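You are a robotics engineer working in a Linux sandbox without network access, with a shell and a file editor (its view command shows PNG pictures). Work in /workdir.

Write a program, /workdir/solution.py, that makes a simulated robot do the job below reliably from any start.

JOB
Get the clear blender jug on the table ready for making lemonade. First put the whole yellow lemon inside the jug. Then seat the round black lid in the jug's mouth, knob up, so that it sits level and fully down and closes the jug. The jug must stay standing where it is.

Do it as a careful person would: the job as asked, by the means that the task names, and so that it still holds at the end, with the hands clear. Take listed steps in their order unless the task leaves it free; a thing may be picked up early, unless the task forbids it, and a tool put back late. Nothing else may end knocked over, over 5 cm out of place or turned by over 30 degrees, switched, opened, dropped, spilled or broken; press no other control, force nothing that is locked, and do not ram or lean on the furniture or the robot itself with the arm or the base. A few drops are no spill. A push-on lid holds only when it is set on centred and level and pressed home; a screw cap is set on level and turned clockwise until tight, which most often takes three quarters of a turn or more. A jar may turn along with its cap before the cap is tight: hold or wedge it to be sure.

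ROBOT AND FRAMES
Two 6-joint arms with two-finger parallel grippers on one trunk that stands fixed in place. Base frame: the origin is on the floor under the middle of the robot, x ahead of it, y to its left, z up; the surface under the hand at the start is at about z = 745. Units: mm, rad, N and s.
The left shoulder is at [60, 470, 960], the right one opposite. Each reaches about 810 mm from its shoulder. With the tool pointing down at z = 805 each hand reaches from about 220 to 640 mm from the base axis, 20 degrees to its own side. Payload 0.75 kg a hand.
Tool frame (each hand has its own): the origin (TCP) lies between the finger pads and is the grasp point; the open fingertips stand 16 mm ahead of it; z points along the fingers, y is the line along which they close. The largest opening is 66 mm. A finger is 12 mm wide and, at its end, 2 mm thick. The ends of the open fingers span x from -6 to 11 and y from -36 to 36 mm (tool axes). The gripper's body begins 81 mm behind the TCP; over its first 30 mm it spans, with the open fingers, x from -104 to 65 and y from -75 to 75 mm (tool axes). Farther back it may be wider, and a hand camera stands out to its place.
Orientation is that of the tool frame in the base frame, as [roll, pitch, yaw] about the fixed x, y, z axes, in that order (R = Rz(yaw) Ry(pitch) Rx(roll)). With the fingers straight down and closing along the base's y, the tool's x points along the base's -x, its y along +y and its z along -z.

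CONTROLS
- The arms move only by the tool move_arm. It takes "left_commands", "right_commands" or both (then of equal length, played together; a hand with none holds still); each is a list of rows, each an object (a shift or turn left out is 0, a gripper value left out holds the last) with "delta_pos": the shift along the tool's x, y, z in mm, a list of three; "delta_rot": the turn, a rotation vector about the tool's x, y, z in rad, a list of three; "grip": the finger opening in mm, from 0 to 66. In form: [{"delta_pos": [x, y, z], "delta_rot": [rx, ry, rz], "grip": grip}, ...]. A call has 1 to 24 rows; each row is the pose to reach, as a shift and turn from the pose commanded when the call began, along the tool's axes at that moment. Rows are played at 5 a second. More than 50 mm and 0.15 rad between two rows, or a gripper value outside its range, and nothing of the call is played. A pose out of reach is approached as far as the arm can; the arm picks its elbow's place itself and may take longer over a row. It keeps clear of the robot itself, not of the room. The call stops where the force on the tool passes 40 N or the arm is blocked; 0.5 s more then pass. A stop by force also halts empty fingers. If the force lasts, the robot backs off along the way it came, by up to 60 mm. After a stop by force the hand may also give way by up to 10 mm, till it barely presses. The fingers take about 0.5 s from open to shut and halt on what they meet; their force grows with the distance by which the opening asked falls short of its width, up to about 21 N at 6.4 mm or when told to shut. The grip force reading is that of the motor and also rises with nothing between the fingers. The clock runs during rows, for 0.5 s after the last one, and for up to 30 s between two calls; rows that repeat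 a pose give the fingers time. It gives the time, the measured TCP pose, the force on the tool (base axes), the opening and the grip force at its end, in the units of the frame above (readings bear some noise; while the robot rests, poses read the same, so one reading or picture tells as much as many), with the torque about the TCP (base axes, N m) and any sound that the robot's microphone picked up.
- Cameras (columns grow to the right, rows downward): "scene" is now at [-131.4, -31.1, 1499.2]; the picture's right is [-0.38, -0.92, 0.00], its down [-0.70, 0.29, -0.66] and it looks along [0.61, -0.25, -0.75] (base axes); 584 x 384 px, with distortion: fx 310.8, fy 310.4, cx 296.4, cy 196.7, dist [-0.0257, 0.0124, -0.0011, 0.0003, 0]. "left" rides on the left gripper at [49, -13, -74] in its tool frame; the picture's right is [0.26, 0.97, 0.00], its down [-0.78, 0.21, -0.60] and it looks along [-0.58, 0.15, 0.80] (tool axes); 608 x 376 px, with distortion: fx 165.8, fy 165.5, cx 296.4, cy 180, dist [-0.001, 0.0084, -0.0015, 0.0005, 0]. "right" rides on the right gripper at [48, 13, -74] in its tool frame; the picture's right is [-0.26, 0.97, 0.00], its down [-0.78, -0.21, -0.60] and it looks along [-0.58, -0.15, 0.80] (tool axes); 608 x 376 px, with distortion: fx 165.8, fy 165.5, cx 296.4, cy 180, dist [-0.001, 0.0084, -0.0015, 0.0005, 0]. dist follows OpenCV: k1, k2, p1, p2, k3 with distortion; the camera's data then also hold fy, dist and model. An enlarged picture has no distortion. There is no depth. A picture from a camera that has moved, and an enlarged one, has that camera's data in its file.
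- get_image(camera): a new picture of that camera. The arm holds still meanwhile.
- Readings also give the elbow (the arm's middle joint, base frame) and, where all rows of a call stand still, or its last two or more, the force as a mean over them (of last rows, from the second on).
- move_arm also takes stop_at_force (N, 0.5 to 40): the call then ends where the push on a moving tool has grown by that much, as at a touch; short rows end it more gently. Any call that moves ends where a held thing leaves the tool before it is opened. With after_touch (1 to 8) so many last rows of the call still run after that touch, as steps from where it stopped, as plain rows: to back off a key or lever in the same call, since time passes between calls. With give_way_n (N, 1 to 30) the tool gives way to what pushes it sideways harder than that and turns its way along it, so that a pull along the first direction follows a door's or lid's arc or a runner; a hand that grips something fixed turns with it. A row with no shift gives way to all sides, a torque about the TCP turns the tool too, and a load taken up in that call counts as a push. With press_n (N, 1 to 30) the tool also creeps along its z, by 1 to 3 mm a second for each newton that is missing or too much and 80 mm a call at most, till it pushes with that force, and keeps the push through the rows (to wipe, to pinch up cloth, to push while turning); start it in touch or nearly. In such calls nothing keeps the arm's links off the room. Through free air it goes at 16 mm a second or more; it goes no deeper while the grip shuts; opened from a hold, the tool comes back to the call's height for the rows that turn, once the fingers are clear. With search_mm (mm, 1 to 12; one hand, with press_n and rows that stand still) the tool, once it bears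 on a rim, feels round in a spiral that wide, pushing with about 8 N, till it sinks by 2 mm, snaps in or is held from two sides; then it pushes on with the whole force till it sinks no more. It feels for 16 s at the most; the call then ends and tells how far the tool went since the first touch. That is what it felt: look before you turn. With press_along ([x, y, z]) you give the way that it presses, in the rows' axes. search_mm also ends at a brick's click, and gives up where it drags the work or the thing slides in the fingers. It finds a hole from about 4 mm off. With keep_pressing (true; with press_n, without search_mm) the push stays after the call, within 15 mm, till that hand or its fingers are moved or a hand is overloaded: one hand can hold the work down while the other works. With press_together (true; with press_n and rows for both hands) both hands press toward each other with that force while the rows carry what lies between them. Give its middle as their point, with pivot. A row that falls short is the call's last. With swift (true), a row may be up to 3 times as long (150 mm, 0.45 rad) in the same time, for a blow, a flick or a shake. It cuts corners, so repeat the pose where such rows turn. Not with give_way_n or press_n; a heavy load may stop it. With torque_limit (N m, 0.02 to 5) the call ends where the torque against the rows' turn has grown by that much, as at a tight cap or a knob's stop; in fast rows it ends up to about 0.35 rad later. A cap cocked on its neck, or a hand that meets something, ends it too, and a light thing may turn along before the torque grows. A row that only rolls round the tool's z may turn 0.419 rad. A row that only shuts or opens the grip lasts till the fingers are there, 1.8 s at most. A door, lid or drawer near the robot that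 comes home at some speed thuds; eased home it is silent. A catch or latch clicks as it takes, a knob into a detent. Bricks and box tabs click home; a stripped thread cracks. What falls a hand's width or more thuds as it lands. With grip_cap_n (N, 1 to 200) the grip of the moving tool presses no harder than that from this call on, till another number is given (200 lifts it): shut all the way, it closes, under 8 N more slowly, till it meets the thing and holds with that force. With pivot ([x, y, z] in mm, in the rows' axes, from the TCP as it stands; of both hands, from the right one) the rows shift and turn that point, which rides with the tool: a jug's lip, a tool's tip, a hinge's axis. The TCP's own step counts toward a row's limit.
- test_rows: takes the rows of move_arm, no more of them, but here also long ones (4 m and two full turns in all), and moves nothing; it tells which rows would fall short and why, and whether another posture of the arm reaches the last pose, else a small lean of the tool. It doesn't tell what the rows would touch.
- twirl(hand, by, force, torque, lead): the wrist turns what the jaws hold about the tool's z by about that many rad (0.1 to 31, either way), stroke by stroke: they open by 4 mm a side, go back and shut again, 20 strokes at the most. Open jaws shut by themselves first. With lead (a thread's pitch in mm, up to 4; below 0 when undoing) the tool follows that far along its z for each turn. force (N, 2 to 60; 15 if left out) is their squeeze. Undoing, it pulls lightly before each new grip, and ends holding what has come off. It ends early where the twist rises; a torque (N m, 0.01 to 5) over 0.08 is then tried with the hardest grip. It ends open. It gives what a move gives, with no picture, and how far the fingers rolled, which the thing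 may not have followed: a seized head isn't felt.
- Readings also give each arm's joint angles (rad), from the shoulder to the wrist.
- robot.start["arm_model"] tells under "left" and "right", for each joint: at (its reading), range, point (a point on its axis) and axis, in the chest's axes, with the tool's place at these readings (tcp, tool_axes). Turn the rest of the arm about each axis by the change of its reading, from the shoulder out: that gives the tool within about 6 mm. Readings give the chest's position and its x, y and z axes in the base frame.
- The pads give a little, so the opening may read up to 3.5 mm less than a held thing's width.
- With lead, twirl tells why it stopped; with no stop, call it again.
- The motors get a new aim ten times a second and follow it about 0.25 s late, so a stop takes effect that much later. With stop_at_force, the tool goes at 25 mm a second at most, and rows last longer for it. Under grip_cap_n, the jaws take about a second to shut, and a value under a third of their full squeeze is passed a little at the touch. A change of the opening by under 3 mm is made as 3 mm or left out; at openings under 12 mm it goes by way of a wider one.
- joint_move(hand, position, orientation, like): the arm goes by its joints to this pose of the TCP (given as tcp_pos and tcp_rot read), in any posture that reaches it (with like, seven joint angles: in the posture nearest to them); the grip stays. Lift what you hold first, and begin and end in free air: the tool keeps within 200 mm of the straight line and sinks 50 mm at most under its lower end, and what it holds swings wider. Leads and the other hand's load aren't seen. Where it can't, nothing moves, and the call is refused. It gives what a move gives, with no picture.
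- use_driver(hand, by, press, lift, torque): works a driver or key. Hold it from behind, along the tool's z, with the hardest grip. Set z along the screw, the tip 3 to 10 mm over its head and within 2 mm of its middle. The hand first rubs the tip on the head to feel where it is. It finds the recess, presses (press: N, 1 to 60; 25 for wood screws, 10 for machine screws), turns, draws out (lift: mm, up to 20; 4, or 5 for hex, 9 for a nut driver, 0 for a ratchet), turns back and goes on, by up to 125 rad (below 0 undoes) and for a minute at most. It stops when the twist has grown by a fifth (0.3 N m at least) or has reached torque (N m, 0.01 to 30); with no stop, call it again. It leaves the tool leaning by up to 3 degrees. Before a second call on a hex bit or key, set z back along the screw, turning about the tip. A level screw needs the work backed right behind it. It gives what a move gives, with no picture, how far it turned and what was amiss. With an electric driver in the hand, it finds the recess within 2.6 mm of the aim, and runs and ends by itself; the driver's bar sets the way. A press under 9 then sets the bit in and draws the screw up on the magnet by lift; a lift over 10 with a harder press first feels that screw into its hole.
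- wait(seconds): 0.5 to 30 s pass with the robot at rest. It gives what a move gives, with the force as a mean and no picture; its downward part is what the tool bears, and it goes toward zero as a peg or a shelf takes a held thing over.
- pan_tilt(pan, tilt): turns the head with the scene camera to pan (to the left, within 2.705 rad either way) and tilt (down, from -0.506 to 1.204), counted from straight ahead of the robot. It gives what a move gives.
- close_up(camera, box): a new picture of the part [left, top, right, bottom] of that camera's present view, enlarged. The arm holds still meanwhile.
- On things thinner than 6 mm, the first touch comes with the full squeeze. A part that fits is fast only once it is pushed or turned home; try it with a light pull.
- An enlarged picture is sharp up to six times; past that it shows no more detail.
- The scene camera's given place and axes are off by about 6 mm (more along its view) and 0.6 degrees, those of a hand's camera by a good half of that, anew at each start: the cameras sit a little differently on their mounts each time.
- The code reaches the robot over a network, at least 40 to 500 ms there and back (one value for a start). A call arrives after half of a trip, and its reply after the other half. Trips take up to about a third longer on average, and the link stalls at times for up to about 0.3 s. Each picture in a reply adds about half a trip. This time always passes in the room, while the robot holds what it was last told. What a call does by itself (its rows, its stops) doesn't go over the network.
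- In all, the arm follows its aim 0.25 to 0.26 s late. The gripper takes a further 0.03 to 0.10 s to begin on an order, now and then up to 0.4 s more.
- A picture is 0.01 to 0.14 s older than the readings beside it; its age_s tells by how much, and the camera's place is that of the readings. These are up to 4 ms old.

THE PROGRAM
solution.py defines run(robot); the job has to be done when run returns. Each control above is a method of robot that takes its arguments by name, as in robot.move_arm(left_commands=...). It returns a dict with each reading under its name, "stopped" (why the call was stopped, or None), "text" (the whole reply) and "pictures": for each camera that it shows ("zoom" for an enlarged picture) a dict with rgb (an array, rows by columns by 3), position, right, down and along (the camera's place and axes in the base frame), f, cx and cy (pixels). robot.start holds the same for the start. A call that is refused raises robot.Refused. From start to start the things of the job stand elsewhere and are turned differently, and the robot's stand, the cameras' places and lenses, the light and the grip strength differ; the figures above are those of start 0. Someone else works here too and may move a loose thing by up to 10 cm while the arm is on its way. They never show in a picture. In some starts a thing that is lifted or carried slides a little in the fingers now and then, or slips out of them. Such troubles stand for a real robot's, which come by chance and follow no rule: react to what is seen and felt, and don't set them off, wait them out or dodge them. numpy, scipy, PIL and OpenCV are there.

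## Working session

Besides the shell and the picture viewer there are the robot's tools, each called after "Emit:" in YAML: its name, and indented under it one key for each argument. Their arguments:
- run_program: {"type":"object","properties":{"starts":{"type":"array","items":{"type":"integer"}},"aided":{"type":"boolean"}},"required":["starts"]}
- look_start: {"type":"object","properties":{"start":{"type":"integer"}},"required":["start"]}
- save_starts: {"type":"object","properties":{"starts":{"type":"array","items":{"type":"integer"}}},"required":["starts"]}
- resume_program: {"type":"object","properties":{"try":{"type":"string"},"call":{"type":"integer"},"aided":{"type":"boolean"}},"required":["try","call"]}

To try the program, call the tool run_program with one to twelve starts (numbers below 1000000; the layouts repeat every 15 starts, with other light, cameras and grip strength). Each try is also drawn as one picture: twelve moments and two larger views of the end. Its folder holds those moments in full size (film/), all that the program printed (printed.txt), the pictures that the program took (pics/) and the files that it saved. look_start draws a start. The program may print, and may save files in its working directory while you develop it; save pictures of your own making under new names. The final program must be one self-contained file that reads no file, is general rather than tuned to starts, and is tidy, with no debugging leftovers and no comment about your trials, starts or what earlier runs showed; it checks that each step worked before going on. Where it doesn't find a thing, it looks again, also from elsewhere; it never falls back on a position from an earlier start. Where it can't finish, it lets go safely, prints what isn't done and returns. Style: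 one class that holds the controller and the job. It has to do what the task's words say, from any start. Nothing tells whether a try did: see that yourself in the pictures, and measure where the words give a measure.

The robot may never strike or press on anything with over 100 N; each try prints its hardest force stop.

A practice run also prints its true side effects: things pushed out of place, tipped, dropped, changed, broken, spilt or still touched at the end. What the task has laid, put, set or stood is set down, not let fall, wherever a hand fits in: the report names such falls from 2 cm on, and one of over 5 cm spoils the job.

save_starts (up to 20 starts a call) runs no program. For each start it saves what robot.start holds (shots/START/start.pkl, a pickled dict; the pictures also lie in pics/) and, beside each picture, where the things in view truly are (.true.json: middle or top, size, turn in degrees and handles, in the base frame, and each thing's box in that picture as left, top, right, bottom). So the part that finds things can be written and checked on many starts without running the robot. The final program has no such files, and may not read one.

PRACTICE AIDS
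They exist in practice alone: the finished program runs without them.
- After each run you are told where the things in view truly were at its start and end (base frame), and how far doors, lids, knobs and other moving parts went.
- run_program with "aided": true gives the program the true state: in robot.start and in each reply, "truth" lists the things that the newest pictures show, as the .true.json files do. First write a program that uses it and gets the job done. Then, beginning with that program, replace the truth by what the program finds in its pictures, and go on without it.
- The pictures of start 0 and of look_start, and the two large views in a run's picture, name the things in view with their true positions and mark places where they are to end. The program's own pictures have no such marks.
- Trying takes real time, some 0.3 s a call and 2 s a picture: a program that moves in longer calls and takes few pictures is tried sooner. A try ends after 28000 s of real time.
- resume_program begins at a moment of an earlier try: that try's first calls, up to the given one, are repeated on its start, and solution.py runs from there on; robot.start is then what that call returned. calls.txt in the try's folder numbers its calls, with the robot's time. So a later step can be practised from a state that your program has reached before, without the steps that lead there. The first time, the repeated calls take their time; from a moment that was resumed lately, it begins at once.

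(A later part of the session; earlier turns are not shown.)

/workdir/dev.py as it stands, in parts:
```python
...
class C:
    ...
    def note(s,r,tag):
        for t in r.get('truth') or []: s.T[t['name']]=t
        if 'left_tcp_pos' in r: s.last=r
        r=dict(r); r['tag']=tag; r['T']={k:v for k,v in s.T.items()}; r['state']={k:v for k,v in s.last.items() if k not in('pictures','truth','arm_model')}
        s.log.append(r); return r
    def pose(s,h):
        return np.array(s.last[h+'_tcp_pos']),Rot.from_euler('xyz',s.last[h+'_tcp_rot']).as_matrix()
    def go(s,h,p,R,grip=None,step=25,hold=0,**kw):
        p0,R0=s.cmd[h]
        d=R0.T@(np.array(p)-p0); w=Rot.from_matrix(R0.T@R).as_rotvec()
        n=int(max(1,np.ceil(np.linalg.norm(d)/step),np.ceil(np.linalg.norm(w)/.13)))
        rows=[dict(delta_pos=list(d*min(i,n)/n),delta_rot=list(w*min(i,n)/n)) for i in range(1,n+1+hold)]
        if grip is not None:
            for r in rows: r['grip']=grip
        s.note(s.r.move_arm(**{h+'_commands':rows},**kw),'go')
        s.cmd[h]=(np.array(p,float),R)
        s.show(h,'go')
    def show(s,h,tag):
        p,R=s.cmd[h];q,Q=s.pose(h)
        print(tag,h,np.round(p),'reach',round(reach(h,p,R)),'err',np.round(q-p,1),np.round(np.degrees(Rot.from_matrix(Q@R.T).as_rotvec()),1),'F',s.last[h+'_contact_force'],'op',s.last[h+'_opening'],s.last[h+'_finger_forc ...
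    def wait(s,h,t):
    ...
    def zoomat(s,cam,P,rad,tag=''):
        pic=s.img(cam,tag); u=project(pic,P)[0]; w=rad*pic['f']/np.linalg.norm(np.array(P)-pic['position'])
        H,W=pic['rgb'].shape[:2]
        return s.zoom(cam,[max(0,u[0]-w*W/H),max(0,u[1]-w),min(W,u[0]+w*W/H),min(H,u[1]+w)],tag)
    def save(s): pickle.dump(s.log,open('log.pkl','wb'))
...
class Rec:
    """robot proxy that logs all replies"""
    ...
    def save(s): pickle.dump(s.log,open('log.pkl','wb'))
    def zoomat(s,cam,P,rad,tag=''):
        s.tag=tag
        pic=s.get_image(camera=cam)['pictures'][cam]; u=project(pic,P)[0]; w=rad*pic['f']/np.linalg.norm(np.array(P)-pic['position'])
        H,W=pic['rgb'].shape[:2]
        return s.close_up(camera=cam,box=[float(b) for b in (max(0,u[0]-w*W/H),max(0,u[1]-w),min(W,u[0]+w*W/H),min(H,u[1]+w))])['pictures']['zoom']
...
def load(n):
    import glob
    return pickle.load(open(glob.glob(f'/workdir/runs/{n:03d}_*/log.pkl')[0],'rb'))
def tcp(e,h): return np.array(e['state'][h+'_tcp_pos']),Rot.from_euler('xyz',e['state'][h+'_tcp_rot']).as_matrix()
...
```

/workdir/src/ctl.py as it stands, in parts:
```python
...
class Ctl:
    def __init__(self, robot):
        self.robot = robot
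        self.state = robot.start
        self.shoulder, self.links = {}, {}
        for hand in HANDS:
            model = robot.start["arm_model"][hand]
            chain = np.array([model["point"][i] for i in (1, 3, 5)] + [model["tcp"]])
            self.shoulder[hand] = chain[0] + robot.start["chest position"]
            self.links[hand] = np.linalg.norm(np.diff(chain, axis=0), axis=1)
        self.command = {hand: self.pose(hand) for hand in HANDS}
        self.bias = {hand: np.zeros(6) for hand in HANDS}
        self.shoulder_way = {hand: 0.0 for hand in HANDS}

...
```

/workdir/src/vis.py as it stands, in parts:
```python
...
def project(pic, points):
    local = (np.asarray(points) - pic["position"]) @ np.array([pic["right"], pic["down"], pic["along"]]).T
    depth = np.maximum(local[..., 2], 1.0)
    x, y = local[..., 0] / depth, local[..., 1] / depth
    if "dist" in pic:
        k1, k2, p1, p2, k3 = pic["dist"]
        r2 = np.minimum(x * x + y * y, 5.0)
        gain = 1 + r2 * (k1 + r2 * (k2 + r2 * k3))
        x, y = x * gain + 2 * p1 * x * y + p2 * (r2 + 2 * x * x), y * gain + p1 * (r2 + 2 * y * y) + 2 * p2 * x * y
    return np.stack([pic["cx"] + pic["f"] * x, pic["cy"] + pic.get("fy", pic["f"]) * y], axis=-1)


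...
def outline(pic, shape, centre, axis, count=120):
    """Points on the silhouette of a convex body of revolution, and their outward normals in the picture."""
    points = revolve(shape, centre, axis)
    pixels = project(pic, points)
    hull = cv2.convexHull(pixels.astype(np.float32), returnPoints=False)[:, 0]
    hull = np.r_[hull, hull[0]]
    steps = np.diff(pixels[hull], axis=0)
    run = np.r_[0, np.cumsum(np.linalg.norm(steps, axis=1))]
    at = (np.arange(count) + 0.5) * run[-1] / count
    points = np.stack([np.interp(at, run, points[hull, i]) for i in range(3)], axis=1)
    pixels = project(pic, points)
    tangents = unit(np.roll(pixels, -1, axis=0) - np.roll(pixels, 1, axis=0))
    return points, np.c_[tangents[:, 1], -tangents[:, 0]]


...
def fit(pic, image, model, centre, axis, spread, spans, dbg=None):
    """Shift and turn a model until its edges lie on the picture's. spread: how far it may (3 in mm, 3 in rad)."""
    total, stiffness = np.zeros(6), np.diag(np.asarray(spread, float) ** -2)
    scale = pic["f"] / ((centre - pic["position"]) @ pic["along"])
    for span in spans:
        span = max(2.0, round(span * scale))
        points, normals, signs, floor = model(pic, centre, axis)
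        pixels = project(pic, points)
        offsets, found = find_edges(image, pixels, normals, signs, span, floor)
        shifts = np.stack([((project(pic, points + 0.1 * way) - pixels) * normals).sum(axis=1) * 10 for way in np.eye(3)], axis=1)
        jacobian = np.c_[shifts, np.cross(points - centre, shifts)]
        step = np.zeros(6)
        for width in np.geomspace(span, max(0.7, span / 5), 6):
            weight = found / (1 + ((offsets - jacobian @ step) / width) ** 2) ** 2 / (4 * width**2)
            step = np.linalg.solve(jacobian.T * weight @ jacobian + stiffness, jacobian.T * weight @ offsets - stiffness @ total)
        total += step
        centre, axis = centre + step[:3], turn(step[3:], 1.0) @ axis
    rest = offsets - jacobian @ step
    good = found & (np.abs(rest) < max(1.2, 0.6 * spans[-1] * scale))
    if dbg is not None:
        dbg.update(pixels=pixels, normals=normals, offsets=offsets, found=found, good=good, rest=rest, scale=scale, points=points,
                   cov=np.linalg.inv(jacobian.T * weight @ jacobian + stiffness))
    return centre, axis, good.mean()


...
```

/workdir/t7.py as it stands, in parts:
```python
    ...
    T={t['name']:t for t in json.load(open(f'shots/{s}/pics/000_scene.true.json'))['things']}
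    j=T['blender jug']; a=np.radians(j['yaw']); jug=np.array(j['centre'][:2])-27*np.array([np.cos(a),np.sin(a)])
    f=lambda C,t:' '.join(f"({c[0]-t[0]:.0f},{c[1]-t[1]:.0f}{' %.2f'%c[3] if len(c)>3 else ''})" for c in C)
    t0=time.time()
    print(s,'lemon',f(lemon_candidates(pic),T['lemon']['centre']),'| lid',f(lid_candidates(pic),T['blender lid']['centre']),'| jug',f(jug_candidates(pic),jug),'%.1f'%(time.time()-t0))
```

```bash
cd /workdir; mv src/ctl.py src/ctl_old.py; mv src/vis.py src/vis_old.py; cat > src/job.py <<'E'
"""Put the lemon into the blender jug, then seat the lid in the jug's mouth.

The head camera finds the things. The hand cameras guide each grasp, since the arms' readings are
some degrees off. Everything is measured by fitting outlines of the things to edges in the pictures.
Lengths are in mm, angles in rad; a pose is a pair (position, rotation matrix).
"""
import cv2
import numpy as np
from scipy.spatial.transform import Rotation

HANDS = ("left", "right")
UP = np.array([0.0, 0.0, 1.0])
TABLE = 745.0
TRAVEL_HEIGHT = TABLE + 285.0
REACH = 592.0
OPEN = 66.0
STAND_EDGE, STAND_TOP = 195.0, 835.0
HEAD_VIEWS = ((-0.05, 0.9), (0.45, 0.95), (-0.55, 0.95))
TOOL_ON_FOREARM = np.array([[0.0, 0.0, 1.0], [0.0, 1.0, 0.0], [-1.0, 0.0, 0.0]])
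PLACES = np.stack(np.meshgrid(np.arange(72, 960, 4.0), np.arange(-748, 750, 4.0), indexing="ij"), axis=-1)

# Bodies of revolution, as rows of (radius, height over the thing's origin).
# The origins: the lemon's middle, the level of the lid's upper edge, the middle of the jug's mouth.
LEMON_RADIUS = 28.6
LEMON_SHAPE = np.array([(LEMON_RADIUS * (1 - abs(t) ** 2.15) ** (1 / 2.15), 35.5 * t)
                        for t in np.sin(np.linspace(-1.57, 1.57, 33))])
LID_LEVEL, LID_SEAT, KNOB_FOOT, KNOB_TOP = 21.6, 8.4, 6.0, 17.4
LID_DISC = np.array([(72.5, -LID_SEAT), (72.5, -1.5), (72.0, -0.5), (71.0, 0.0)])
LID_PLUG = np.array([(61.5, -LID_LEVEL), (61.5, -LID_SEAT)])
JUG_HEIGHT, JUG_RADIUS = 205.0, 69.5
JUG_RIM = np.array([(JUG_RADIUS, 0.0)])
JUG_COLLAR = np.array([(48.5, -JUG_HEIGHT), (50.0, -169.0)])
JUG_STEEL = np.array([(29.6, -173.0)])
JUG_HANDLE = np.array([(78, -25), (95, -27), (110, -40), (110, -65), (110, -90), (106, -113), (90, -123), (74, -123)], float)

# The right hand's open fingertips as its camera sees them (the left are mirrored), in the tool frame.
FINGERTIPS = np.array([[(13.0, -46.0, -7.7), (7.9, -34.4, 16.3), (-1.7, -34.0, 16.3), (-7.3, -34.8, -7.7)],
                       [(8.2, 55.0, -1.7), (8.6, 34.1, 16.3), (-2.2, 34.0, 16.3), (-18.6, 38.6, -13.7)]])
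PAD = np.array([3.0, 0.0, 0.0])
# Spheres (x, y, z, radius) that enclose the open hand, in the tool frame.
HAND_SPHERES = np.array(
    [(3, side * y, z, radius) for side in (-1, 1) for y, z, radius in
     ((34, 12, 6), (37, -2, 8), (39, -18, 12), (43, -42, 16), (46, -66, 22), (50, -102, 31), (25, -102, 31))]
    + [(53, 13, -82, 16), (53, -13, -82, 16), (-78, 0, -112, 34), (-45, 0, -130, 26),
       (0, 0, -105, 33), (0, 0, -145, 40), (0, 0, -200, 42)], float)


def unit(vector):
    return vector / np.linalg.norm(vector, axis=-1, keepdims=True)


def turn(vector):
    return Rotation.from_rotvec(vector).as_matrix()


def rotvec(matrix):
    return Rotation.from_matrix(matrix).as_rotvec()


def level(angle):
    return np.array([np.cos(angle), np.sin(angle), 0.0])


def leaning(heading, tilt, spin=0.0):
    """The tool pointing down, with its tip swung out by tilt toward heading."""
    return Rotation.from_euler("ZYZ", [heading, -tilt, spin]).as_matrix() @ np.diag([-1.0, 1.0, -1.0])


def in_reach(point):
    return 170 < point[0] < 860 and abs(point[1]) < 650


def project(pic, points):
    local = (np.asarray(points) - pic["position"]) @ np.array([pic["right"], pic["down"], pic["along"]]).T
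    depth = np.maximum(local[..., 2], 1.0)
    x, y = local[..., 0] / depth, local[..., 1] / depth
    if "dist" in pic:
        k1, k2, p1, p2, k3 = pic["dist"]
        r2 = np.minimum(x * x + y * y, 5.0)
        gain = 1 + r2 * (k1 + r2 * (k2 + r2 * k3))
        x, y = (x * gain + 2 * p1 * x * y + p2 * (r2 + 2 * x * x),
                y * gain + p1 * (r2 + 2 * y * y) + 2 * p2 * x * y)
    return np.stack([pic["cx"] + pic["f"] * x, pic["cy"] + pic.get("fy", pic["f"]) * y], axis=-1)


def at_height(pic, pixel, height):
    point = np.array([[(pixel[0] - pic["cx"]) / pic["f"], (pixel[1] - pic["cy"]) / pic.get("fy", pic["f"])]])
    if "dist" in pic:
        point = cv2.undistortPoints(point[None], np.eye(3), np.asarray(pic["dist"], float))[0]
    ray = pic["along"] + point[0, 0] * pic["right"] + point[0, 1] * pic["down"]
    return pic["position"] + ray * (height - pic["position"][2]) / min(ray[2], -1e-3)


def sample(image, pixels):
    return cv2.remap(image, pixels.astype(np.float32), None, cv2.INTER_LINEAR, borderValue=(np.nan,) * 4)


def brightness(pic):
    return np.log(pic["rgb"].astype(np.float32).mean(axis=2) + 25)


def blueness(pic):
    """Brightness in which a lemon counts as dark."""
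    rgb = pic["rgb"].astype(np.float32)
    return np.log(np.minimum(rgb.mean(axis=2), 1.6 * rgb[..., 2]) + 25)


def yellowness(pic):
    red, green, blue = pic["rgb"].astype(np.float32).transpose(2, 0, 1)
    return (np.minimum(red, 1.25 * green) - blue) / (red + 40)


def yellow_mask(pic, least=0.42):
    red, green, blue = cv2.GaussianBlur(pic["rgb"], (0, 0), 0.8).astype(np.float32).transpose(2, 0, 1)
    return (green - blue > least * (red + 20)) & (green > 0.6 * red) & (green < 1.08 * red)


def outline(pic, shape, centre, axis, count):
    """Points on the silhouette of a convex body of revolution, and their outward normals in the picture."""
    first = unit(np.cross(axis, np.eye(3)[np.argmin(np.abs(axis))]))
    angles = np.linspace(0, 2 * np.pi, 120, endpoint=False)
    spokes = np.outer(np.cos(angles), first) + np.outer(np.sin(angles), np.cross(axis, first))
    points = np.concatenate([centre + height * axis + radius * spokes for radius, height in shape])
    pixels = project(pic, points)
    hull = cv2.convexHull(pixels.astype(np.float32), returnPoints=False)[:, 0]
    hull = np.r_[hull, hull[0]]
    run = np.r_[0, np.cumsum(np.linalg.norm(np.diff(pixels[hull], axis=0), axis=1))]
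    marks = (np.arange(count) + 0.5) * run[-1] / count
    points = np.stack([np.interp(marks, run, points[hull, i]) for i in range(3)], axis=1)
    pixels = project(pic, points)
    tangents = unit(np.roll(pixels, -1, axis=0) - np.roll(pixels, 1, axis=0) + 1e-9)
    return points, tangents[:, ::-1] * [1, -1]


def within(pic, border, points):
    polygon = project(pic, border).astype(np.float32)
    return np.array([cv2.pointPolygonTest(polygon, (float(u), float(v)), False) > 0 for u, v in project(pic, points)])


def edge_set(points, normals, sign, floor):
    """Rows of point, normal, the sign of the picture's step along the normal (0: either) and its least size."""
    return np.c_[points, normals, np.full(len(points), sign), np.full(len(points), floor)]


def lemon_edges(pic, centre, axis):
    return edge_set(*outline(pic, LEMON_SHAPE, centre, axis, 90), -1, 0.05)


def lid_edges(pic, centre, axis):
    disc = edge_set(*outline(pic, LID_DISC, centre, axis, 160), 1, 0.07)
    plug = edge_set(*outline(pic, LID_PLUG, centre, axis, 120), 1, 0.07)
    return np.r_[disc[~within(pic, plug[:, :3], disc[:, :3])], plug[~within(pic, disc[:, :3], plug[:, :3])]]


def foot_edges(pic, centre, axis):
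    return np.r_[edge_set(*outline(pic, JUG_COLLAR, centre, axis, 80), 1, 0.06),
                 edge_set(*outline(pic, JUG_STEEL, centre, axis, 30), -1, 0.1)]


def rim_edges(pic, centre, axis):
    return edge_set(*outline(pic, JUG_RIM, centre, axis, 140), 0, 0.015)


def jug_edges(pic, centre, axis):
    return np.r_[foot_edges(pic, centre, axis), rim_edges(pic, centre, axis)]


def visible(pic, edges):
    """The edges that lie inside the picture and behind none of its blocking spheres."""
    pixels = project(pic, edges[:, :3])
    keep = ((pixels > 2) & (pixels < np.array(pic["rgb"].shape[1::-1]) - 3)).all(axis=1)
    blockers = pic.get("blockers")
    if blockers is not None:
        rays, offsets = unit(edges[:, :3] - pic["position"]), blockers[:, :3] - pic["position"]
        ahead = np.clip(rays @ offsets.T, 0, np.linalg.norm(edges[:, :3] - pic["position"], axis=1)[:, None])
        keep &= ((offsets**2).sum(axis=1) - 2 * ahead * (rays @ offsets.T) + ahead**2 > blockers[:, 3] ** 2).all(axis=1)
    return edges[keep]


def edge_slopes(image, pixels, edges, span):
    """The picture's steps along each edge's normal, at offsets of up to span pixels."""
    offsets = np.arange(-span - 1.5, span + 1.6, 0.5)
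    normals, signs = edges[:, None, 3:5], edges[:, 5:6]
    line = pixels[:, None] + offsets[:, None] * normals
    profile = np.mean([sample(image, line + aside * normals[..., ::-1] * [1, -1]) for aside in range(-2, 3)], axis=0)
    slope = np.nan_to_num(profile[:, 4:] - profile[:, :-4])
    return offsets[2:-2], np.where(signs == 0, np.abs(slope), slope * signs)


def nearest_edges(image, pixels, edges, span):
    offsets, slope = edge_slopes(image, pixels, edges, span)
    best = 1 + np.argmax((slope * (1 - 0.5 * (offsets / (span + 1)) ** 2))[:, 1:-1], axis=1)
    before, peak, after = (slope[np.arange(len(best)), best + i] for i in (-1, 0, 1))
    fraction = np.clip(0.25 * (after - before) / np.maximum(2 * peak - before - after, 1e-6), -0.25, 0.25)
    return offsets[best] + fraction, (peak > edges[:, 6]) & (peak >= before) & (peak >= after)


def pixel_shifts(pic, edges):
    """How far each edge moves along its normal for a millimetre's shift along x, y and z."""
    pixels = project(pic, edges[:, :3])
    moved = np.array([project(pic, edges[:, :3] + 0.1 * way) for way in np.eye(3)])
    return pixels, 10 * ((moved - pixels) * edges[:, 3:5]).sum(axis=2).T


def seek(pic, image, model, centre, axis, reach, step):
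    """The place within reach, across the line of sight, where most of the model's edges show."""
    ways = np.array([pic["right"], pic["down"]])
    sight = unit(centre - pic["position"])
    ways = unit(ways - np.outer(ways @ sight, sight))
    edges = visible(pic, model(pic, centre, axis))
    if len(edges) < 12:
        return centre
    marks = np.arange(-reach, reach + 0.1, step)
    shifts = np.stack(np.meshgrid(marks, marks), axis=-1).reshape(-1, 2) @ ways
    smooth = cv2.GaussianBlur(image, (0, 0), 1.0)
    half = max(1.0, 0.6 * step * pic["f"] / ((centre - pic["position"]) @ pic["along"])) * edges[:, 3:5]
    pixels = project(pic, edges[:, :3] + shifts[:, None])
    slope = np.nan_to_num(sample(smooth, pixels + half) - sample(smooth, pixels - half))
    slope = np.where(edges[:, 5] == 0, np.abs(slope), slope * edges[:, 5])
    return centre + shifts[np.clip(slope / edges[:, 6], -1, 3).sum(axis=1).argmax()]


def fit(pic, image, model, centre, axis, spread, spans):
    """Shift and turn a model until its edges lie on the picture's.

    spread tells how far it is likely to be off (three shifts, three turns); spans are the ever smaller
    distances over which edges are sought. Gives the centre, the axis and the share of edges that match.
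    """
    total, stiffness = np.zeros(6), np.diag(np.asarray(spread, float) ** -2)
    scale = pic["f"] / max((centre - pic["position"]) @ pic["along"], 30.0)
    for span in spans:
        span = max(2.0, round(span * scale))
        edges = visible(pic, model(pic, centre, axis))
        if len(edges) < 24:
            return centre, axis, 0.0
        pixels, shifts = pixel_shifts(pic, edges)
        offsets, found = nearest_edges(image, pixels, edges, span)
        jacobian, step = np.c_[shifts, np.cross(edges[:, :3] - centre, shifts)], np.zeros(6)
        for width in np.geomspace(span, max(0.7, span / 5), 6):
            weighted = jacobian.T * found / (2 * width + 2 * (offsets - jacobian @ step) ** 2 / width) ** 2
            step = np.linalg.solve(weighted @ jacobian + stiffness, weighted @ offsets - stiffness @ total)
        total += step
        centre, axis = centre + step[:3], turn(step[3:]) @ axis
    return centre, axis, np.mean(found & (np.abs(offsets - jacobian @ step) < max(1.0, 0.6 * spans[-1] * scale)))


def lemon_guesses(pic):
    """Places on the table that show a yellow blob of a lemon's size, the likeliest first."""
    guesses = []
    for contour in cv2.findContours(yellow_mask(pic).astype(np.uint8), cv2.RETR_EXTERNAL, cv2.CHAIN_APPROX_NONE)[0]:
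        hull = cv2.convexHull(contour)
        moments = cv2.moments(hull)
        area = moments["m00"]
        if area < 20:
            continue
        centre = at_height(pic, (moments["m10"] / area, moments["m01"] / area), TABLE + LEMON_RADIUS)
        if in_reach(centre):
            ball = project(pic, outline(pic, LEMON_SHAPE * [1.08, 0.88], centre, UP, 24)[0])
            size = (area + 0.5 * cv2.arcLength(hull, True)) / max(cv2.contourArea(ball.astype(np.float32)), 1.0)
            if 0.3 < size < 1.8:
                guesses.append((abs(np.log(size)) + 2 * (1 - cv2.contourArea(contour) / area), centre))
    return [centre for _, centre in sorted(guesses, key=lambda guess: guess[0])]


def rings(pic, image, radius, height):
    """For each place on the table, the picture's values on a level ring round that place."""
    plan = sample(image, project(pic, np.dstack([PLACES, np.full(PLACES.shape[:2], height)])))
    return np.array([np.roll(plan, tuple(np.round(radius / 4 * level(angle)[:2]).astype(int)), axis=(0, 1))
                     for angle in np.linspace(0, 2 * np.pi, 20, endpoint=False)])


def best_places(score, height):
    places = []
    while len(places) < 4 and score.max() > 0.18:
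        place = PLACES[np.unravel_index(score.argmax(), score.shape)]
        score[np.linalg.norm(PLACES - place, axis=-1) < 60] = 0
        if in_reach(place):
            places.append(np.r_[place, height])
    return places


def lid_guesses(pic):
    """Places that show a dark disc of the lid's size, the likeliest first."""
    image, height = brightness(pic), TABLE + LID_LEVEL
    around = np.fmax(rings(pic, image, 84, height), rings(pic, image, 90, TABLE))
    disc = np.fmax(rings(pic, image, 63, height), rings(pic, image, 36, height))
    return best_places(np.clip(np.nan_to_num(around - disc), -0.1, 0.45).mean(axis=0), height)


def jug_guesses(pic):
    """Places that show the jug's dark collar round its bright floor, the likeliest first."""
    image, height = brightness(pic), TABLE + 34
    around = np.fmax(rings(pic, image, 59, height), rings(pic, image, 61, TABLE))
    collar, floor = rings(pic, blueness(pic), 41, height), rings(pic, image, 19, height)
    dark = np.clip(np.nan_to_num(around - collar), -0.1, 0.4).mean(axis=0)
    shine = np.clip(np.nan_to_num(floor - collar), -0.1, 0.4).mean(axis=0)
    return best_places(dark + 0.6 * np.minimum(shine, dark), TABLE + JUG_HEIGHT)


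class LemonadeJob:
    def __init__(self, robot):
        self.robot = robot
        self.state = robot.start
        self.shoulder, self.links = {}, {}
        for hand in HANDS:
            model = robot.start["arm_model"][hand]
            chain = np.array([model["point"][i] for i in (1, 3, 5)] + [model["tcp"]])
            self.shoulder[hand] = chain[0] + robot.start["chest position"]
            self.links[hand] = np.linalg.norm(np.diff(chain, axis=0), axis=1)
        self.command = {hand: self.pose(hand) for hand in HANDS}
        self.joint_bias = {hand: np.zeros(6) for hand in HANDS}
        self.shoulder_way = {hand: 0.0 for hand in HANDS}
        self.mount_error = {hand: (np.zeros(3), 0.0) for hand in HANDS}
        self.head_view = None
        self.mouth, self.jug_axis, self.handle = None, UP, 0.0
        self.head_error = np.zeros(3)
        self.picked_at = {}

    # Kinematics

    def pose(self, hand):
        angles = self.state[hand + "_tcp_rot"]
        return np.array(self.state[hand + "_tcp_pos"]), Rotation.from_euler("xyz", angles).as_matrix()

    def wrist(self, hand, pos, rot):
        """The wrist's place, from the shoulder."""
        return pos - self.links[hand][2] * rot[:, 2] - self.shoulder[hand]

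    def span(self, hand, pos, rot):
        return np.linalg.norm(self.wrist(hand, pos, rot))

    def heading(self, hand, pos):
        return np.arctan2(pos[1] - self.shoulder[hand][1], pos[0] - self.shoulder[hand][0])

    def joints_for(self, hand, pos, rot):
        upper, fore, _ = self.links[hand]
        wrist = self.wrist(hand, pos, rot)
        waist, out, span = np.arctan2(wrist[1], wrist[0]), np.hypot(*wrist[:2]), np.linalg.norm(wrist)
        lift = np.arctan2(wrist[2], out) + np.arccos(min(1.0, (upper**2 + span**2 - fore**2) / (2 * upper * span)))
        slope = np.arctan2(wrist[2] - upper * np.sin(lift), out - upper * np.cos(lift))
        local = Rotation.from_euler("ZY", [waist, -slope]).as_matrix().T @ rot @ TOOL_ON_FOREARM.T
        return np.r_[waist, -lift, lift - slope, Rotation.from_matrix(local).as_euler("XYX")]

    def pose_for(self, hand, joints):
        upper, fore, tool = self.links[hand]
        first = Rotation.from_euler("ZY", joints[:2]).as_matrix()
        second = first @ turn([0.0, joints[2], 0.0])
        rot = second @ Rotation.from_euler("XYX", joints[3:]).as_matrix() @ TOOL_ON_FOREARM
        return self.shoulder[hand] + upper * first[:, 0] + fore * second[:, 0] + tool * rot[:, 2], rot

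    def reachable(self, hand, pos, rot):
        if self.span(hand, pos, rot) > REACH + 1:
            return False
        joints = self.joints_for(hand, pos, rot)
        return joints[2] < 2.8 and abs(joints[3]) < 1.5 and 0.3 < joints[4] < 2.05 and abs(joints[5]) < 2.7

    def drawn_in(self, hand, pos, rot, reach=REACH):
        """The pose, shifted toward the shoulder as far as the arm's reach demands."""
        wrist = self.wrist(hand, pos, rot)
        out = np.hypot(*wrist[:2])
        excess = max(0.0, out - np.sqrt(max(reach**2 - wrist[2] ** 2, 0.0)))
        return pos - excess / out * wrist * [1, 1, 0], rot

    def above(self, hand, pos, rot):
        return self.drawn_in(hand, np.r_[pos[:2], max(pos[2], TRAVEL_HEIGHT)], rot)

    # Motion

    def steps(self, hand, start, end, step):
        """Poses on a straight line, with the tool turning the way its joints allow."""
        first, last = self.joints_for(hand, *start), self.joints_for(hand, *end)
        swing = max(np.abs(last - first)[3:].max(), np.linalg.norm(rotvec(start[1].T @ end[1])))
        count = int(max(np.linalg.norm(end[0] - start[0]) / step, swing / 0.11)) + 1
        return [(start[0] + share * (end[0] - start[0]), self.pose_for(hand, first + share * (last - first))[1])
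                for share in np.arange(1, count) / count] + [end]

    def play(self, hand, poses, grip=None, **options):
        """Command the poses as they are. False if the robot stopped on the way."""
        for first in range(0, len(poses), 24):
            pos, rot = self.command[hand]
            part = poses[first:first + 24]
            rows = [{"delta_pos": (rot.T @ (p - pos)).tolist(), "delta_rot": rotvec(rot.T @ r).tolist()} for p, r in part]
            if grip is not None:
                rows = [dict(row, grip=grip) for row in rows]
            self.state = self.robot.move_arm(**{hand + "_commands": rows}, **options)
            self.command[hand] = part[-1]
            if self.state["stopped"]:
                self.command[hand] = self.pose(hand)
                self.joint_bias[hand], self.shoulder_way[hand] = np.zeros(6), 0.0
                return False
        return True

    def move(self, hand, *goals, step=25.0, learn=0.6):
        """Go through the goals, allowing for the shoulder's sag and friction and for each joint's last lag."""
        here = self.pose(hand)
        shoulder, commands = self.joints_for(hand, *here)[1], [self.command[hand]]
        for goal in goals:
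            for pose in self.steps(hand, here, goal, step):
                pose = self.drawn_in(hand, *pose, reach=REACH + 9)
                joints = self.joints_for(hand, *pose)
                if abs(joints[1] - shoulder) > 0.003:
                    self.shoulder_way[hand], shoulder = np.sign(joints[1] - shoulder), joints[1]
                lever = np.hypot(*self.wrist(hand, *pose)[:2])
                aim = joints - self.joint_bias[hand]
                aim[1] += 0.013 - 5e-5 * lever + self.shoulder_way[hand] * (0.004 + 2.3e-5 * lever)
                commands += self.steps(hand, commands[-1], self.pose_for(hand, aim), 45.0)
            here = goal
        if not self.play(hand, commands[1:] + commands[-1:] * 2):
            return False
        lag = self.joints_for(hand, *self.pose(hand)) - joints
        self.joint_bias[hand] = np.clip(self.joint_bias[hand] + learn * lag, -0.03, 0.03)
        return True

    def reach_pose(self, hand, goal, within=1.5):
        """Go to a nearby pose slowly, and correct until the readings agree."""
        for _ in range(6):
            if not self.move(hand, goal, step=9.0):
                return False
            if np.linalg.norm(self.pose(hand)[0] - goal[0]) < within:
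                break
        return True

    def grip(self, hand, opening):
        self.play(hand, [self.command[hand]] * 4, grip=opening)

    def opening(self, hand):
        return self.state[hand + "_opening"]

    def rise(self, hand):
        return self.move(hand, self.above(hand, *self.pose(hand)))

    def park(self, hand):
        home = np.array([330.0, 450.0 if hand == "left" else -450.0, TABLE + 400.0])
        if np.linalg.norm(self.pose(hand)[0] - home) > 30:
            self.move(hand, self.above(hand, *self.pose(hand)), (home, leaning(0.0, 0.0)), step=35.0)

    # Planning

    def spheres(self, hand, pos, rot):
        """Spheres that enclose the hand and the forearm."""
        upper_arm = Rotation.from_euler("ZY", self.joints_for(hand, pos, rot)[:2]).apply([self.links[hand][0], 0, 0])
        forearm = self.shoulder[hand] + np.linspace(upper_arm, self.wrist(hand, pos, rot), 9)
        return np.r_[np.c_[pos + HAND_SPHERES[:, :3] @ rot.T, HAND_SPHERES[:, 3]], np.c_[forearm, np.full(9, 40.0)]]

    def gap(self, hand, pos, rot):
        """The arm's distance from the jug, its handle and the robot's own stand."""
        spheres = self.spheres(hand, pos, rot)
        local = spheres[:, :3] - self.mouth
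        wall = np.hypot(np.hypot(*local[:, :2].T) - JUG_RADIUS + 3, np.maximum(local[:, 2], 0)) - 3
        bar = np.outer(JUG_HANDLE[:, 0], level(self.handle)) + np.outer(JUG_HANDLE[:, 1], UP)
        handle = np.linalg.norm(local[:, None] - bar, axis=2).min(axis=1) - 14
        stand = np.hypot(np.maximum(spheres[:, 0] - STAND_EDGE, 0), np.maximum(spheres[:, 2] - STAND_TOP, 0)) + 15
        return (np.minimum.reduce([wall, handle, stand]) - spheres[:, 3]).min()

    def approach(self, hand, pos, rot):
        """The way down to a grasp: from the height of travel, then along the fingers."""
        near = pos - 70 * rot[:, 2]
        top = self.above(hand, near, rot)[0]
        return [(p, rot) for p in (top, (top + near) / 2, near, pos - 45 * rot[:, 2], pos - 22 * rot[:, 2], pos)]

    def approach_gap(self, hand, pos, rot):
        way = self.approach(hand, pos, rot)
        if not all(self.reachable(hand, *way[i]) for i in (5, 2, 0)):
            return -np.inf
        return min(self.gap(hand, p, rot) for p in [*np.linspace(way[0][0], way[2][0], 7), way[3][0], way[4][0], pos])

    @staticmethod
    def lemon_grasp(centre, axis, pointing, closing):
        """The pose that holds the lemon across its axis, with the fingertips clear of the table."""
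        y = unit(np.cross(pointing, axis))
        y = y * np.sign(y @ closing)
        rot = np.c_[np.cross(y, pointing), y, pointing]
        lowest = 16 * pointing[2] - 36 * abs(y[2]) - 6 * abs(rot[2, 0])
        return centre - rot @ PAD - max(0.0, (lowest + LEMON_RADIUS - 6) / pointing[2]) * pointing, rot

    @staticmethod
    def lid_grasp(centre, rot):
        """The pose that holds the knob, with the fingertips down at its foot."""
        pos = centre - rot @ [3.5, 0.0, 12.0]
        return np.r_[pos[:2], centre[2] + KNOB_FOOT - (rot @ [8.0, 0.0, 16.3])[2]], rot

    def plan_release(self, hand):
        """The cost, the tool's turn and the depth under the rim for letting go as deep in the jug as the hand fits."""
        plans = []
        for tilt in np.radians(np.arange(0, 41, 5)):
            rot = leaning(self.heading(hand, self.mouth), tilt)
            if self.reachable(hand, self.mouth + 62 * UP, rot):
                depth = -20
                while depth < 60 and self.gap(hand, self.mouth - (depth + 3) * UP - rot @ PAD, rot) > 8:
                    depth += 3
                plans.append((12 * tilt - depth, rot, depth))
        return min(plans, key=lambda plan: plan[0], default=None)

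    def plan_lemon(self, centre, axis):
        plans = []
        for hand in HANDS:
            release = self.plan_release(hand)
            for tilt in np.radians(np.arange(0, 51, 5) if release else []):
                for heading in np.radians(np.arange(0, 360, 20 if tilt else 360)):
                    pointing = leaning(heading, tilt)[:, 2]
                    for side in (1, -1):
                        pos, rot = self.lemon_grasp(centre, axis, pointing, side * np.cross(pointing, axis))
                        short = (centre - pos) @ pointing
                        gap = self.approach_gap(hand, pos, rot) if short < 10 else -np.inf
                        if gap > 5:
                            cost = (30 * tilt + 30 * abs(rot[2, 1]) + short + 2 * max(0, 35 - gap) + release[0]
                                    + 0.4 * max(0, self.span(hand, pos, rot) - 565)
                                    + 2 * abs(self.joints_for(hand, pos, rot)[5]))
                            plans.append((cost, hand, rot))
        if not plans:
            raise RuntimeError("no hand can take the lemon where it lies")
        return min(plans, key=lambda plan: plan[0])[1:]

    def plan_lid(self, centre):
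        plans = []
        for hand in HANDS:
            for tilt in np.radians(np.arange(5, 56, 2.5)):
                if not self.reachable(hand, self.mouth + 80 * UP, leaning(self.heading(hand, self.mouth), tilt)):
                    continue
                for aside in np.radians(np.arange(-90, 91, 10)):
                    pos, rot = self.lid_grasp(centre, leaning(self.heading(hand, centre) + aside, tilt))
                    gap = self.approach_gap(hand, pos, rot)
                    if gap > 5:
                        cost = 57 * tilt + 6 * abs(aside) + 1.5 * max(0, 35 - gap) + 0.4 * max(0, self.span(hand, pos, rot) - 565)
                        plans.append((cost, hand, rot))
        if not plans:
            raise RuntimeError("no hand can take the lid where it lies")
        return min(plans, key=lambda plan: plan[0])[1:]

    # Seeing

    def corrected(self, camera, pic):
        """The picture with its camera's true mount, or with the arms as what may hide things in it."""
        if camera == "scene":
            arms = np.concatenate([self.spheres(hand, *self.pose(hand)) for hand in HANDS])
            return dict(pic, camera=camera, blockers=arms + np.r_[self.head_error, 4.0])
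        pos, rot = self.pose(camera)
        fingers = HAND_SPHERES[np.abs(HAND_SPHERES[:, 1]) > 30]
        inward = np.outer(np.sign(fingers[:, 1]), [0, (OPEN - self.opening(camera)) / 2, 0])
        return dict(pic, camera=camera, position=pic["position"] - rot @ self.mount_error[camera][0],
                    blockers=np.c_[pos + (fingers[:, :3] - inward) @ rot.T, fingers[:, 3] + 2])

    def picture(self, camera):
        return self.corrected(camera, self.robot.get_image(camera=camera)["pictures"][camera])

    def enlarge(self, pic, centre, radius):
        """A new picture of a ball round centre, from the camera that took pic."""
        height, width = pic["rgb"].shape[:2]
        ball = np.array([(radius * np.cos(t), radius * np.sin(t)) for t in np.linspace(-1.5, 1.5, 11)])
        border = project(pic, outline(pic, ball, centre, UP, 24)[0])
        low, high = np.maximum(border.min(axis=0), 0), np.minimum(border.max(axis=0), [width, height])
        half = np.clip(((high - low) / [width, height]).max(), 1 / 6, 1.0) * np.array([width, height]) / 2
        middle = np.clip((low + high) / 2, half, [width, height] - half)
        reply = self.robot.close_up(camera=pic["camera"], box=np.r_[middle - half, middle + half].tolist())
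        return self.corrected(pic["camera"], reply["pictures"]["zoom"])

    def calibrate(self, hand, pic):
        """Find how the hand's camera sits on its mount, from where the open fingertips show."""
        if self.mount_error[hand][1] > 0.9 or self.opening(hand) < OPEN - 1:
            return pic
        pos, rot = self.pose(hand)
        mirror = 1 if hand == "right" else -1

        def fingertip_edges(view, centre, _):
            sets = []
            for side, corners in zip((mirror, -mirror), FINGERTIPS * [1, mirror, 1]):
                for start, end in zip(corners, corners[1:]):
                    points = centre + np.linspace(start, end, 12)[2:-2] @ rot.T
                    normal = side * unit(np.diff(project(view, points[[0, -1]]), axis=0))[:, ::-1] * [1, -1]
                    sets.append(edge_set(points, np.repeat(normal, 8, axis=0), 1, 0.08))
            return np.concatenate(sets)

        zoom = dict(self.enlarge(pic, pos + 8 * rot[:, 2], 40), blockers=None)
        image = brightness(zoom)
        guess = seek(zoom, image, fingertip_edges, pos, UP, 10, 1.0)
        seen, _, match = fit(zoom, image, fingertip_edges, guess, UP, [4, 4, 4, 1e-4, 1e-4, 1e-4], (5, 3, 2, 1.5))
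        if match > max(0.6, self.mount_error[hand][1]):
            self.mount_error[hand] = (self.mount_error[hand][0] + rot.T @ (seen - pos), match)
            return dict(pic, position=pic["position"] - (seen - pos))
        return pic

    def views(self):
        """Pictures of the table: from the head, and then, for what it didn't show, from the hands."""
        for hand in HANDS:
            self.park(hand)
        for view in HEAD_VIEWS:
            if view != self.head_view:
                self.state, self.head_view = self.robot.pan_tilt(pan=view[0], tilt=view[1]), view
            yield self.picture("scene")
        for hand in HANDS[::-1]:
            for angle in (0.35, 0.95):
                heading = angle if hand == "right" else -angle
                self.move(hand, (self.shoulder[hand] + 400 * level(heading) + 160 * UP, leaning(heading, 0.2)))
                yield self.picture(hand)
            self.park(hand)

    def find(self, name, guesses, measure):
        for pic in self.views():
            for guess in guesses(pic):
                found = measure(pic, guess)
                if found is not None:
                    return found
        raise RuntimeError(f"the {name} is not to be seen")

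    def measure_lemon(self, pic, centre, axis=None):
        zoom = self.enlarge(pic, centre, 55)
        image = yellowness(zoom)
        spread = [20, 20, 0.5, 0.01, 0.01, 0.6] if pic["camera"] == "scene" else [15, 15, 15, 0.06, 0.06, 0.6]
        fits = [fit(zoom, image, lemon_edges, seek(zoom, image, lemon_edges, centre, way, 16, 2.0), way, spread, (10, 7, 4, 3, 2.5))
                for way in ([level(angle) for angle in np.arange(4) * np.pi / 4] if axis is None else [axis])]
        centre, axis, match = max(fits, key=lambda result: result[2])
        core = project(zoom, np.linspace(centre, outline(zoom, LEMON_SHAPE * 0.8, centre, axis, 16)[0], 4))
        yellow = np.nan_to_num(sample(yellow_mask(zoom).astype(np.float32), core)).mean()
        return (centre, axis) if match > 0.55 and yellow > 0.5 else None

    def measure_lid(self, pic, centre, axis=UP, reach=14.0, spread=(15, 15, 12, 0.07, 0.07, 0.07)):
        zoom = self.enlarge(pic, centre, 76 + reach)
        image = brightness(zoom)
        centre = seek(zoom, image, lid_edges, centre, axis, reach, reach / 8)
        centre, axis, match = fit(zoom, image, lid_edges, centre, axis, spread, (6, 4, 2.5, 1.5, 1.5))
        return (centre, axis) if match > 0.6 else None

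    def measure_jug(self, pic, mouth):
        """The middle of the jug's mouth, its axis and its handle's heading, as seen from the side."""
        zoom = self.enlarge(pic, mouth - 100 * UP, 135)
        image, give = blueness(zoom), 0.012 if pic["camera"] == "scene" else 0.07
        mouth = seek(zoom, image, foot_edges, mouth, UP, 12, 1.5)
        mouth, _, foot_match = fit(zoom, image, foot_edges, mouth, UP, [15, 15, 10, 1e-4, 1e-4, 1e-4], (5, 3, 2))
        mouth, axis, match = fit(zoom, image, jug_edges, mouth, UP, [10, 10, 10, give, give, give], (5, 3.5, 2.5, 2, 1.5))
        if foot_match < 0.35 or match < 0.45:
            return None
        angles = np.radians(np.arange(0, 360, 3))
        bars = np.array([mouth + np.outer(JUG_HANDLE[:, 0], level(a)) + np.outer(JUG_HANDLE[:, 1], axis) for a in angles])
        beside = [np.nan_to_num(sample(image, project(zoom, bars + 16 * way * zoom["right"])), nan=9.0) for way in (-1, 1)]
        shade = np.nan_to_num(sample(image, project(zoom, bars)), nan=9.0)
        darkness = np.clip(np.maximum(*beside) - shade, -0.2, 0.5).mean(axis=1) - 0.5 * np.minimum(shade, 6).mean(axis=1)
        return mouth, axis, angles[darkness.argmax()]

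    def find_jug(self):
        known = [] if self.mouth is None else [self.mouth]
        self.mouth, self.jug_axis, self.handle = self.find("jug", lambda pic: known + jug_guesses(pic), self.measure_jug)

    def lemon_in_jug(self, pic):
        middle = self.mouth - 145 * self.jug_axis
        marks = np.arange(-44, 45, 4.0)
        across = np.stack(np.meshgrid(marks, marks), axis=-1) @ np.array([pic["right"], pic["down"]])
        shown = np.nan_to_num(sample(yellow_mask(pic, 0.3).astype(np.float32), project(pic, middle + across)))
        return 16 * shown[np.linalg.norm(across, axis=-1) < 45].sum() > 700

    # Grasping by sight

    @staticmethod
    def triangulate(sightings):
        """Where the tool's reading meets a thing, and the turn from the tool's read axes to its true ones.

        Each sighting is the tool's position, the thing's as the hand camera put it, and its upright axis or None.
        """
        rows, values = [np.c_[np.zeros((3, 3)), np.eye(3) / 0.06]], [np.zeros(3)]
        for pos, centre, upright in sightings:
            error = 0.4 + 0.015 * np.linalg.norm(centre - pos)
            rows.append(np.c_[np.eye(3), np.cross(np.eye(3), centre - pos)] / error)
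            values.append(centre / error)
            if upright is not None:
                rows.append(np.c_[np.zeros((3, 3)), np.cross(np.eye(3), upright)] / 0.025)
                values.append((upright - UP) / 0.025)
        solution = np.linalg.lstsq(np.concatenate(rows), np.concatenate(values), rcond=None)[0]
        return solution[:3], turn(solution[3:])

    def home_in(self, hand, centre, axis, grasp, guesses, measure, upright):
        """Come down on a thing stage by stage, looking at each. False, with the hand up again, if it has gone."""
        planned, sightings, skew = centre, [], np.eye(3)
        centre = centre - self.head_error
        self.grip(hand, OPEN)
        for stage in (0, 1, 2, 3, 4, 5, 5):
            pos, rot = self.approach(hand, *grasp(centre, axis))[stage]
            goal = self.drawn_in(hand, pos, skew.T @ rot, REACH + 8)
            if stage == 0:
                arrived = self.move(hand, self.above(hand, *self.pose(hand)), goal)
            else:
                arrived = self.move(hand, goal, step=18.0) if stage < 3 else self.reach_pose(hand, goal, 2.0)
            pos = self.pose(hand)[0]
            pic = self.calibrate(hand, self.picture(hand))
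            expected = pos + skew.T @ (centre - pos)
            if not sightings:
                expected = min(guesses(pic), key=lambda guess: np.linalg.norm(guess - expected), default=expected)
            seen = measure(pic, expected, skew.T @ axis) if arrived else None
            if seen is None and stage == 0 and arrived:
                continue
            if seen is None or np.linalg.norm(seen[0] - pos - skew.T @ (centre - pos)) > (16 if sightings else 55):
                break
            sightings.append((pos, seen[0], seen[1] if upright else None))
            centre, skew = self.triangulate(sightings)
            axis = UP if upright else unit(skew @ seen[1] * [1, 1, 0])
            miss = rot.T @ (grasp(centre, axis)[0] - pos)
            if stage == 5 and np.linalg.norm(miss) < 3:
                break
        else:
            stage = 5
        if seen is not None and stage == 5 and np.linalg.norm(miss) < 7:
            if np.linalg.norm(planned - centre) < 30:
                self.head_error = planned - centre
            return True
        self.withdraw(hand, 70 if stage > 2 else 0)
        return False

    def withdraw(self, hand, distance=70):
        """Back out along the fingers, then rise to the height of travel."""
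        pos, rot = self.pose(hand)
        back = self.drawn_in(hand, pos - distance * rot[:, 2], rot)
        return self.move(hand, back, self.above(hand, *back), step=20.0)

    def holds(self, hand):
        return 35 < self.opening(hand) < OPEN - 3

    def close_on(self, hand):
        self.picked_at[hand] = self.pose(hand)
        self.grip(hand, 0.0)
        return self.holds(hand)

    def let_go(self, hand):
        """Set what the hand still holds back where it came from, and clear the hand."""
        if self.holds(hand) and hand in self.picked_at:
            way = self.approach(hand, *self.picked_at[hand])
            if self.move(hand, self.above(hand, *self.pose(hand)), way[0], way[2]):
                self.move(hand, way[-1], step=8.0)
        self.picked_at.pop(hand, None)
        self.grip(hand, OPEN)
        self.withdraw(hand, 70 if self.pose(hand)[0][2] < TABLE + 80 else 0)

    # The lemon

    def pick_lemon(self):
        centre, axis = self.find("lemon", lemon_guesses, self.measure_lemon)
        hand, rot = self.plan_lemon(centre, axis)
        if not self.home_in(hand, centre, axis, lambda c, a: self.lemon_grasp(c, a, rot[:, 2], rot[:, 1]),
                            lemon_guesses, self.measure_lemon, upright=False):
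            return None
        if self.close_on(hand) and self.withdraw(hand) and self.holds(hand):
            return hand
        self.let_go(hand)
        return None

    def mouth_below(self, hand, mouth):
        """Where the tool's reading meets the middle of the jug's mouth, by the hand camera above it."""
        pos, rot = self.pose(hand)
        pic = self.enlarge(self.picture(hand), mouth, 95)
        lemon = [np.r_[pos + along * rot[:, 0], 33.0] for along in (-10, 3, 16)]
        pic["blockers"] = np.r_[pic["blockers"], lemon]
        image = brightness(pic)
        mouth = seek(pic, image, rim_edges, mouth, UP, 24, 1.5)
        mouth, _, match = fit(pic, image, rim_edges, mouth, UP, [8, 8, 8, 0.04, 0.04, 0.04], (6, 4, 2.5, 2))
        return mouth if match > 0.5 else None

    def lower_lemon(self, hand):
        _, rot, depth = self.plan_release(hand)
        mouth = self.mouth - self.head_error
        for height in (62, 42):
            if not self.move(hand, (mouth + height * UP - rot @ PAD, rot)) or not self.holds(hand):
                return False
            mouth = self.mouth_below(hand, mouth)
            if mouth is None:
                return False
        for height in (25, -depth):
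            if not self.reach_pose(hand, (mouth + height * UP - rot @ PAD, rot), 3.0):
                return False
        self.grip(hand, OPEN)
        return True

    def put_lemon_in(self):
        for _ in range(7):
            self.find_jug()
            if self.lemon_in_jug(self.picture("scene")):
                return
            hand = self.pick_lemon()
            if hand is not None:
                self.lower_lemon(hand)
                self.let_go(hand)
        raise RuntimeError("the lemon could not be brought into the jug")

    # The lid

    def pick_lid(self):
        centre, _ = self.find("lid", lid_guesses, self.measure_lid)
        hand, rot = self.plan_lid(centre)
        if not self.home_in(hand, centre, UP, lambda c, _: self.lid_grasp(c, rot), lid_guesses, self.measure_lid, upright=True):
            return None
        if self.close_on(hand) and self.withdraw(hand) and self.holds(hand):
            return hand
        self.let_go(hand)
        return None
E
cat > devjob.py <<'E'
import sys; sys.path[:0]=['/workdir','/workdir/src']
from dev import Rec, pickle
import job as J
from job import *
np.set_printoptions(suppress=True,linewidth=220,precision=1)
FITS=[]
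_fit=J.fit
def fit2(pic,image,model,centre,axis,spread,spans):
    r=_fit(pic,image,model,centre,axis,spread,spans)
    FITS.append(dict(n=len(REC[0].log)-1,pic=pic,model=model.__name__,c0=centre,a0=axis,spread=spread,spans=spans,res=r))
    return r
J.fit=fit2
REC=[None]
def fmt(x):
    if isinstance(x,np.ndarray): return (np.array2string(x,precision=3 if np.abs(x).max()<=1.01 else 1) if x.size<=3 else 'R')
    if isinstance(x,(tuple,list)): return '('+' '.join(fmt(y) for y in x)+')'
    if isinstance(x,dict): return x.get('camera','pic')
    if isinstance(x,float): return '%.2f'%x
    return '' if callable(x) else str(x)
def trace(cls,names):
    for n in names:
        if not hasattr(cls,n): continue
        def mk(n,f):
            def g(s,*a,**k):
                k0=len(FITS); r=f(s,*a,**k)
                ex=''
                if n.startswith(('measure','mouth_','calib')): ex=' match '+' '.join('%.2f'%x['res'][2] for x in FITS[k0:])
                if n=='calibrate':
                    if k0==len(FITS): return r
                    ex+=fmt(s.mount_error[a[0]][0])
                nm={'measure_lemon':'lemon','measure_lid':'blender lid','measure_jug':'blender jug','close_on':None}.get(n)
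                T=REC[0].T.get(nm)
                if T: ex+=f" TRUE {T['centre']} y{T['yaw']} t{T['tilt']}"
                if n in('close_on','withdraw','let_go'): ex+=f" op {s.opening(a[0])} at {s.pose(a[0])[0]}"
                print(f"[{len(REC[0].log)-1}] {n} {fmt(a[:1])} -> {fmt(r)}{ex}")
                return r
            return g
        setattr(cls,n,mk(n,getattr(cls,n)))
_play=LemonadeJob.play
def play(s,hand,poses,**k):
    r=_play(s,hand,poses,**k)
    if not r: print('   STOP',s.state['stopped'][:90],s.pose(hand)[0])
    if 'heard' in s.state['text']: print('   HEARD',s.state['text'].split('heard')[1][:40].strip())
    return r
LemonadeJob.play=play
trace(LemonadeJob,[n for n in dir(LemonadeJob) if n.startswith(('measure','plan_l','pick_','mouth_'))]+['calibrate','lemon_in_jug','home_in','close_on','withdraw','let_go','lower_lemon','lid_offset','seat_lid','lid_seated','press_lid'])
def wrap(robot,body):
    r=Rec(robot); REC[0]=r
    try: body(LemonadeJob(r),r)
    finally:
        r.save(); pickle.dump(FITS,open('fits.pkl','wb'))
def truth(r,n):
    r.get_image(camera='scene'); t=r.T[n]; return t
def true_mouth(r):
    j=r.T['blender jug']; return np.r_[np.array(j['centre'][:2])-26.5*level(np.radians(j['yaw']))[:2],950]
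E
cat > solution.py <<'E'
import sys; sys.path[:0]=['/workdir']
from devjob import *
def run(robot): wrap(robot,body)
def body(c,r):
    c.put_lemon_in()
    for i in range(4):
        h=c.pick_lid()
        if h: break
    p0,R0=c.picked_at[h]; tilt=np.arccos(-R0[2,2])
    R=turn(UP*(c.heading(h,c.mouth)-np.arctan2(R0[1,2],R0[0,2])))@R0
    M=true_mouth(r); print('mouth',M,c.mouth,c.head_error)
    p=c.lid_grasp(c.mouth-c.head_error+UP*45,R)[0]; c.move(h,(p,R))
    def rel():
        t=truth(r,'blender lid'); j=r.T['blender jug']
        print('  lid rel',np.array(t['handles'][0])-M,'tilt',t['tilt'],t['foot_top_z'],'jug',true_mouth(r)-M,j['tilt'],'tcp',c.pose(h)[0],'F',r.state[h+'_contact_force'],c.opening(h)); return np.array(t['handles'][0])-M
    def look():
        pic=c.picture('scene'); c.measure_lid(pic,c.mouth+d-11*UP); c.measure_jug(pic,c.mouth)
    d=rel(); look()
    o='left'; u=unit((c.mouth-c.shoulder[o])*[1,1,0])
    c.move(o,(c.mouth+10*UP-u*230,leaning(c.heading(o,c.mouth),.6))); c.move(o,(c.mouth-30*UP-u*130,leaning(c.heading(o,c.mouth),.7)))
    r.zoomat(o,c.mouth+20*UP,85,'obs')
    c.move(o,(c.mouth+10*UP-u*230,leaning(c.heading(o,c.mouth),.6))); c.park(o)
    for off in ([0,0],[0,4],[0,7],[-4,0],[-7,0],[0,0]):
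        for k in range(2):
            p=c.pose(h)[0]+np.r_[off,40]-d; c.reach_pose(h,(p,R)); d=rel()
        look()
        print('DOWN',off)
        c.move(h,(c.pose(h)[0]-UP*26,R),step=5,learn=0); d=rel(); look()
        if off==[0,0] and k==1 and 'seen' in locals(): break
        seen=1
        c.move(h,(p,R),step=8); d=rel()
    c.grip(h,66); d=rel(); c.withdraw(h,30); c.park(h); d=rel(); look()
E
```

```text
(no output)
```

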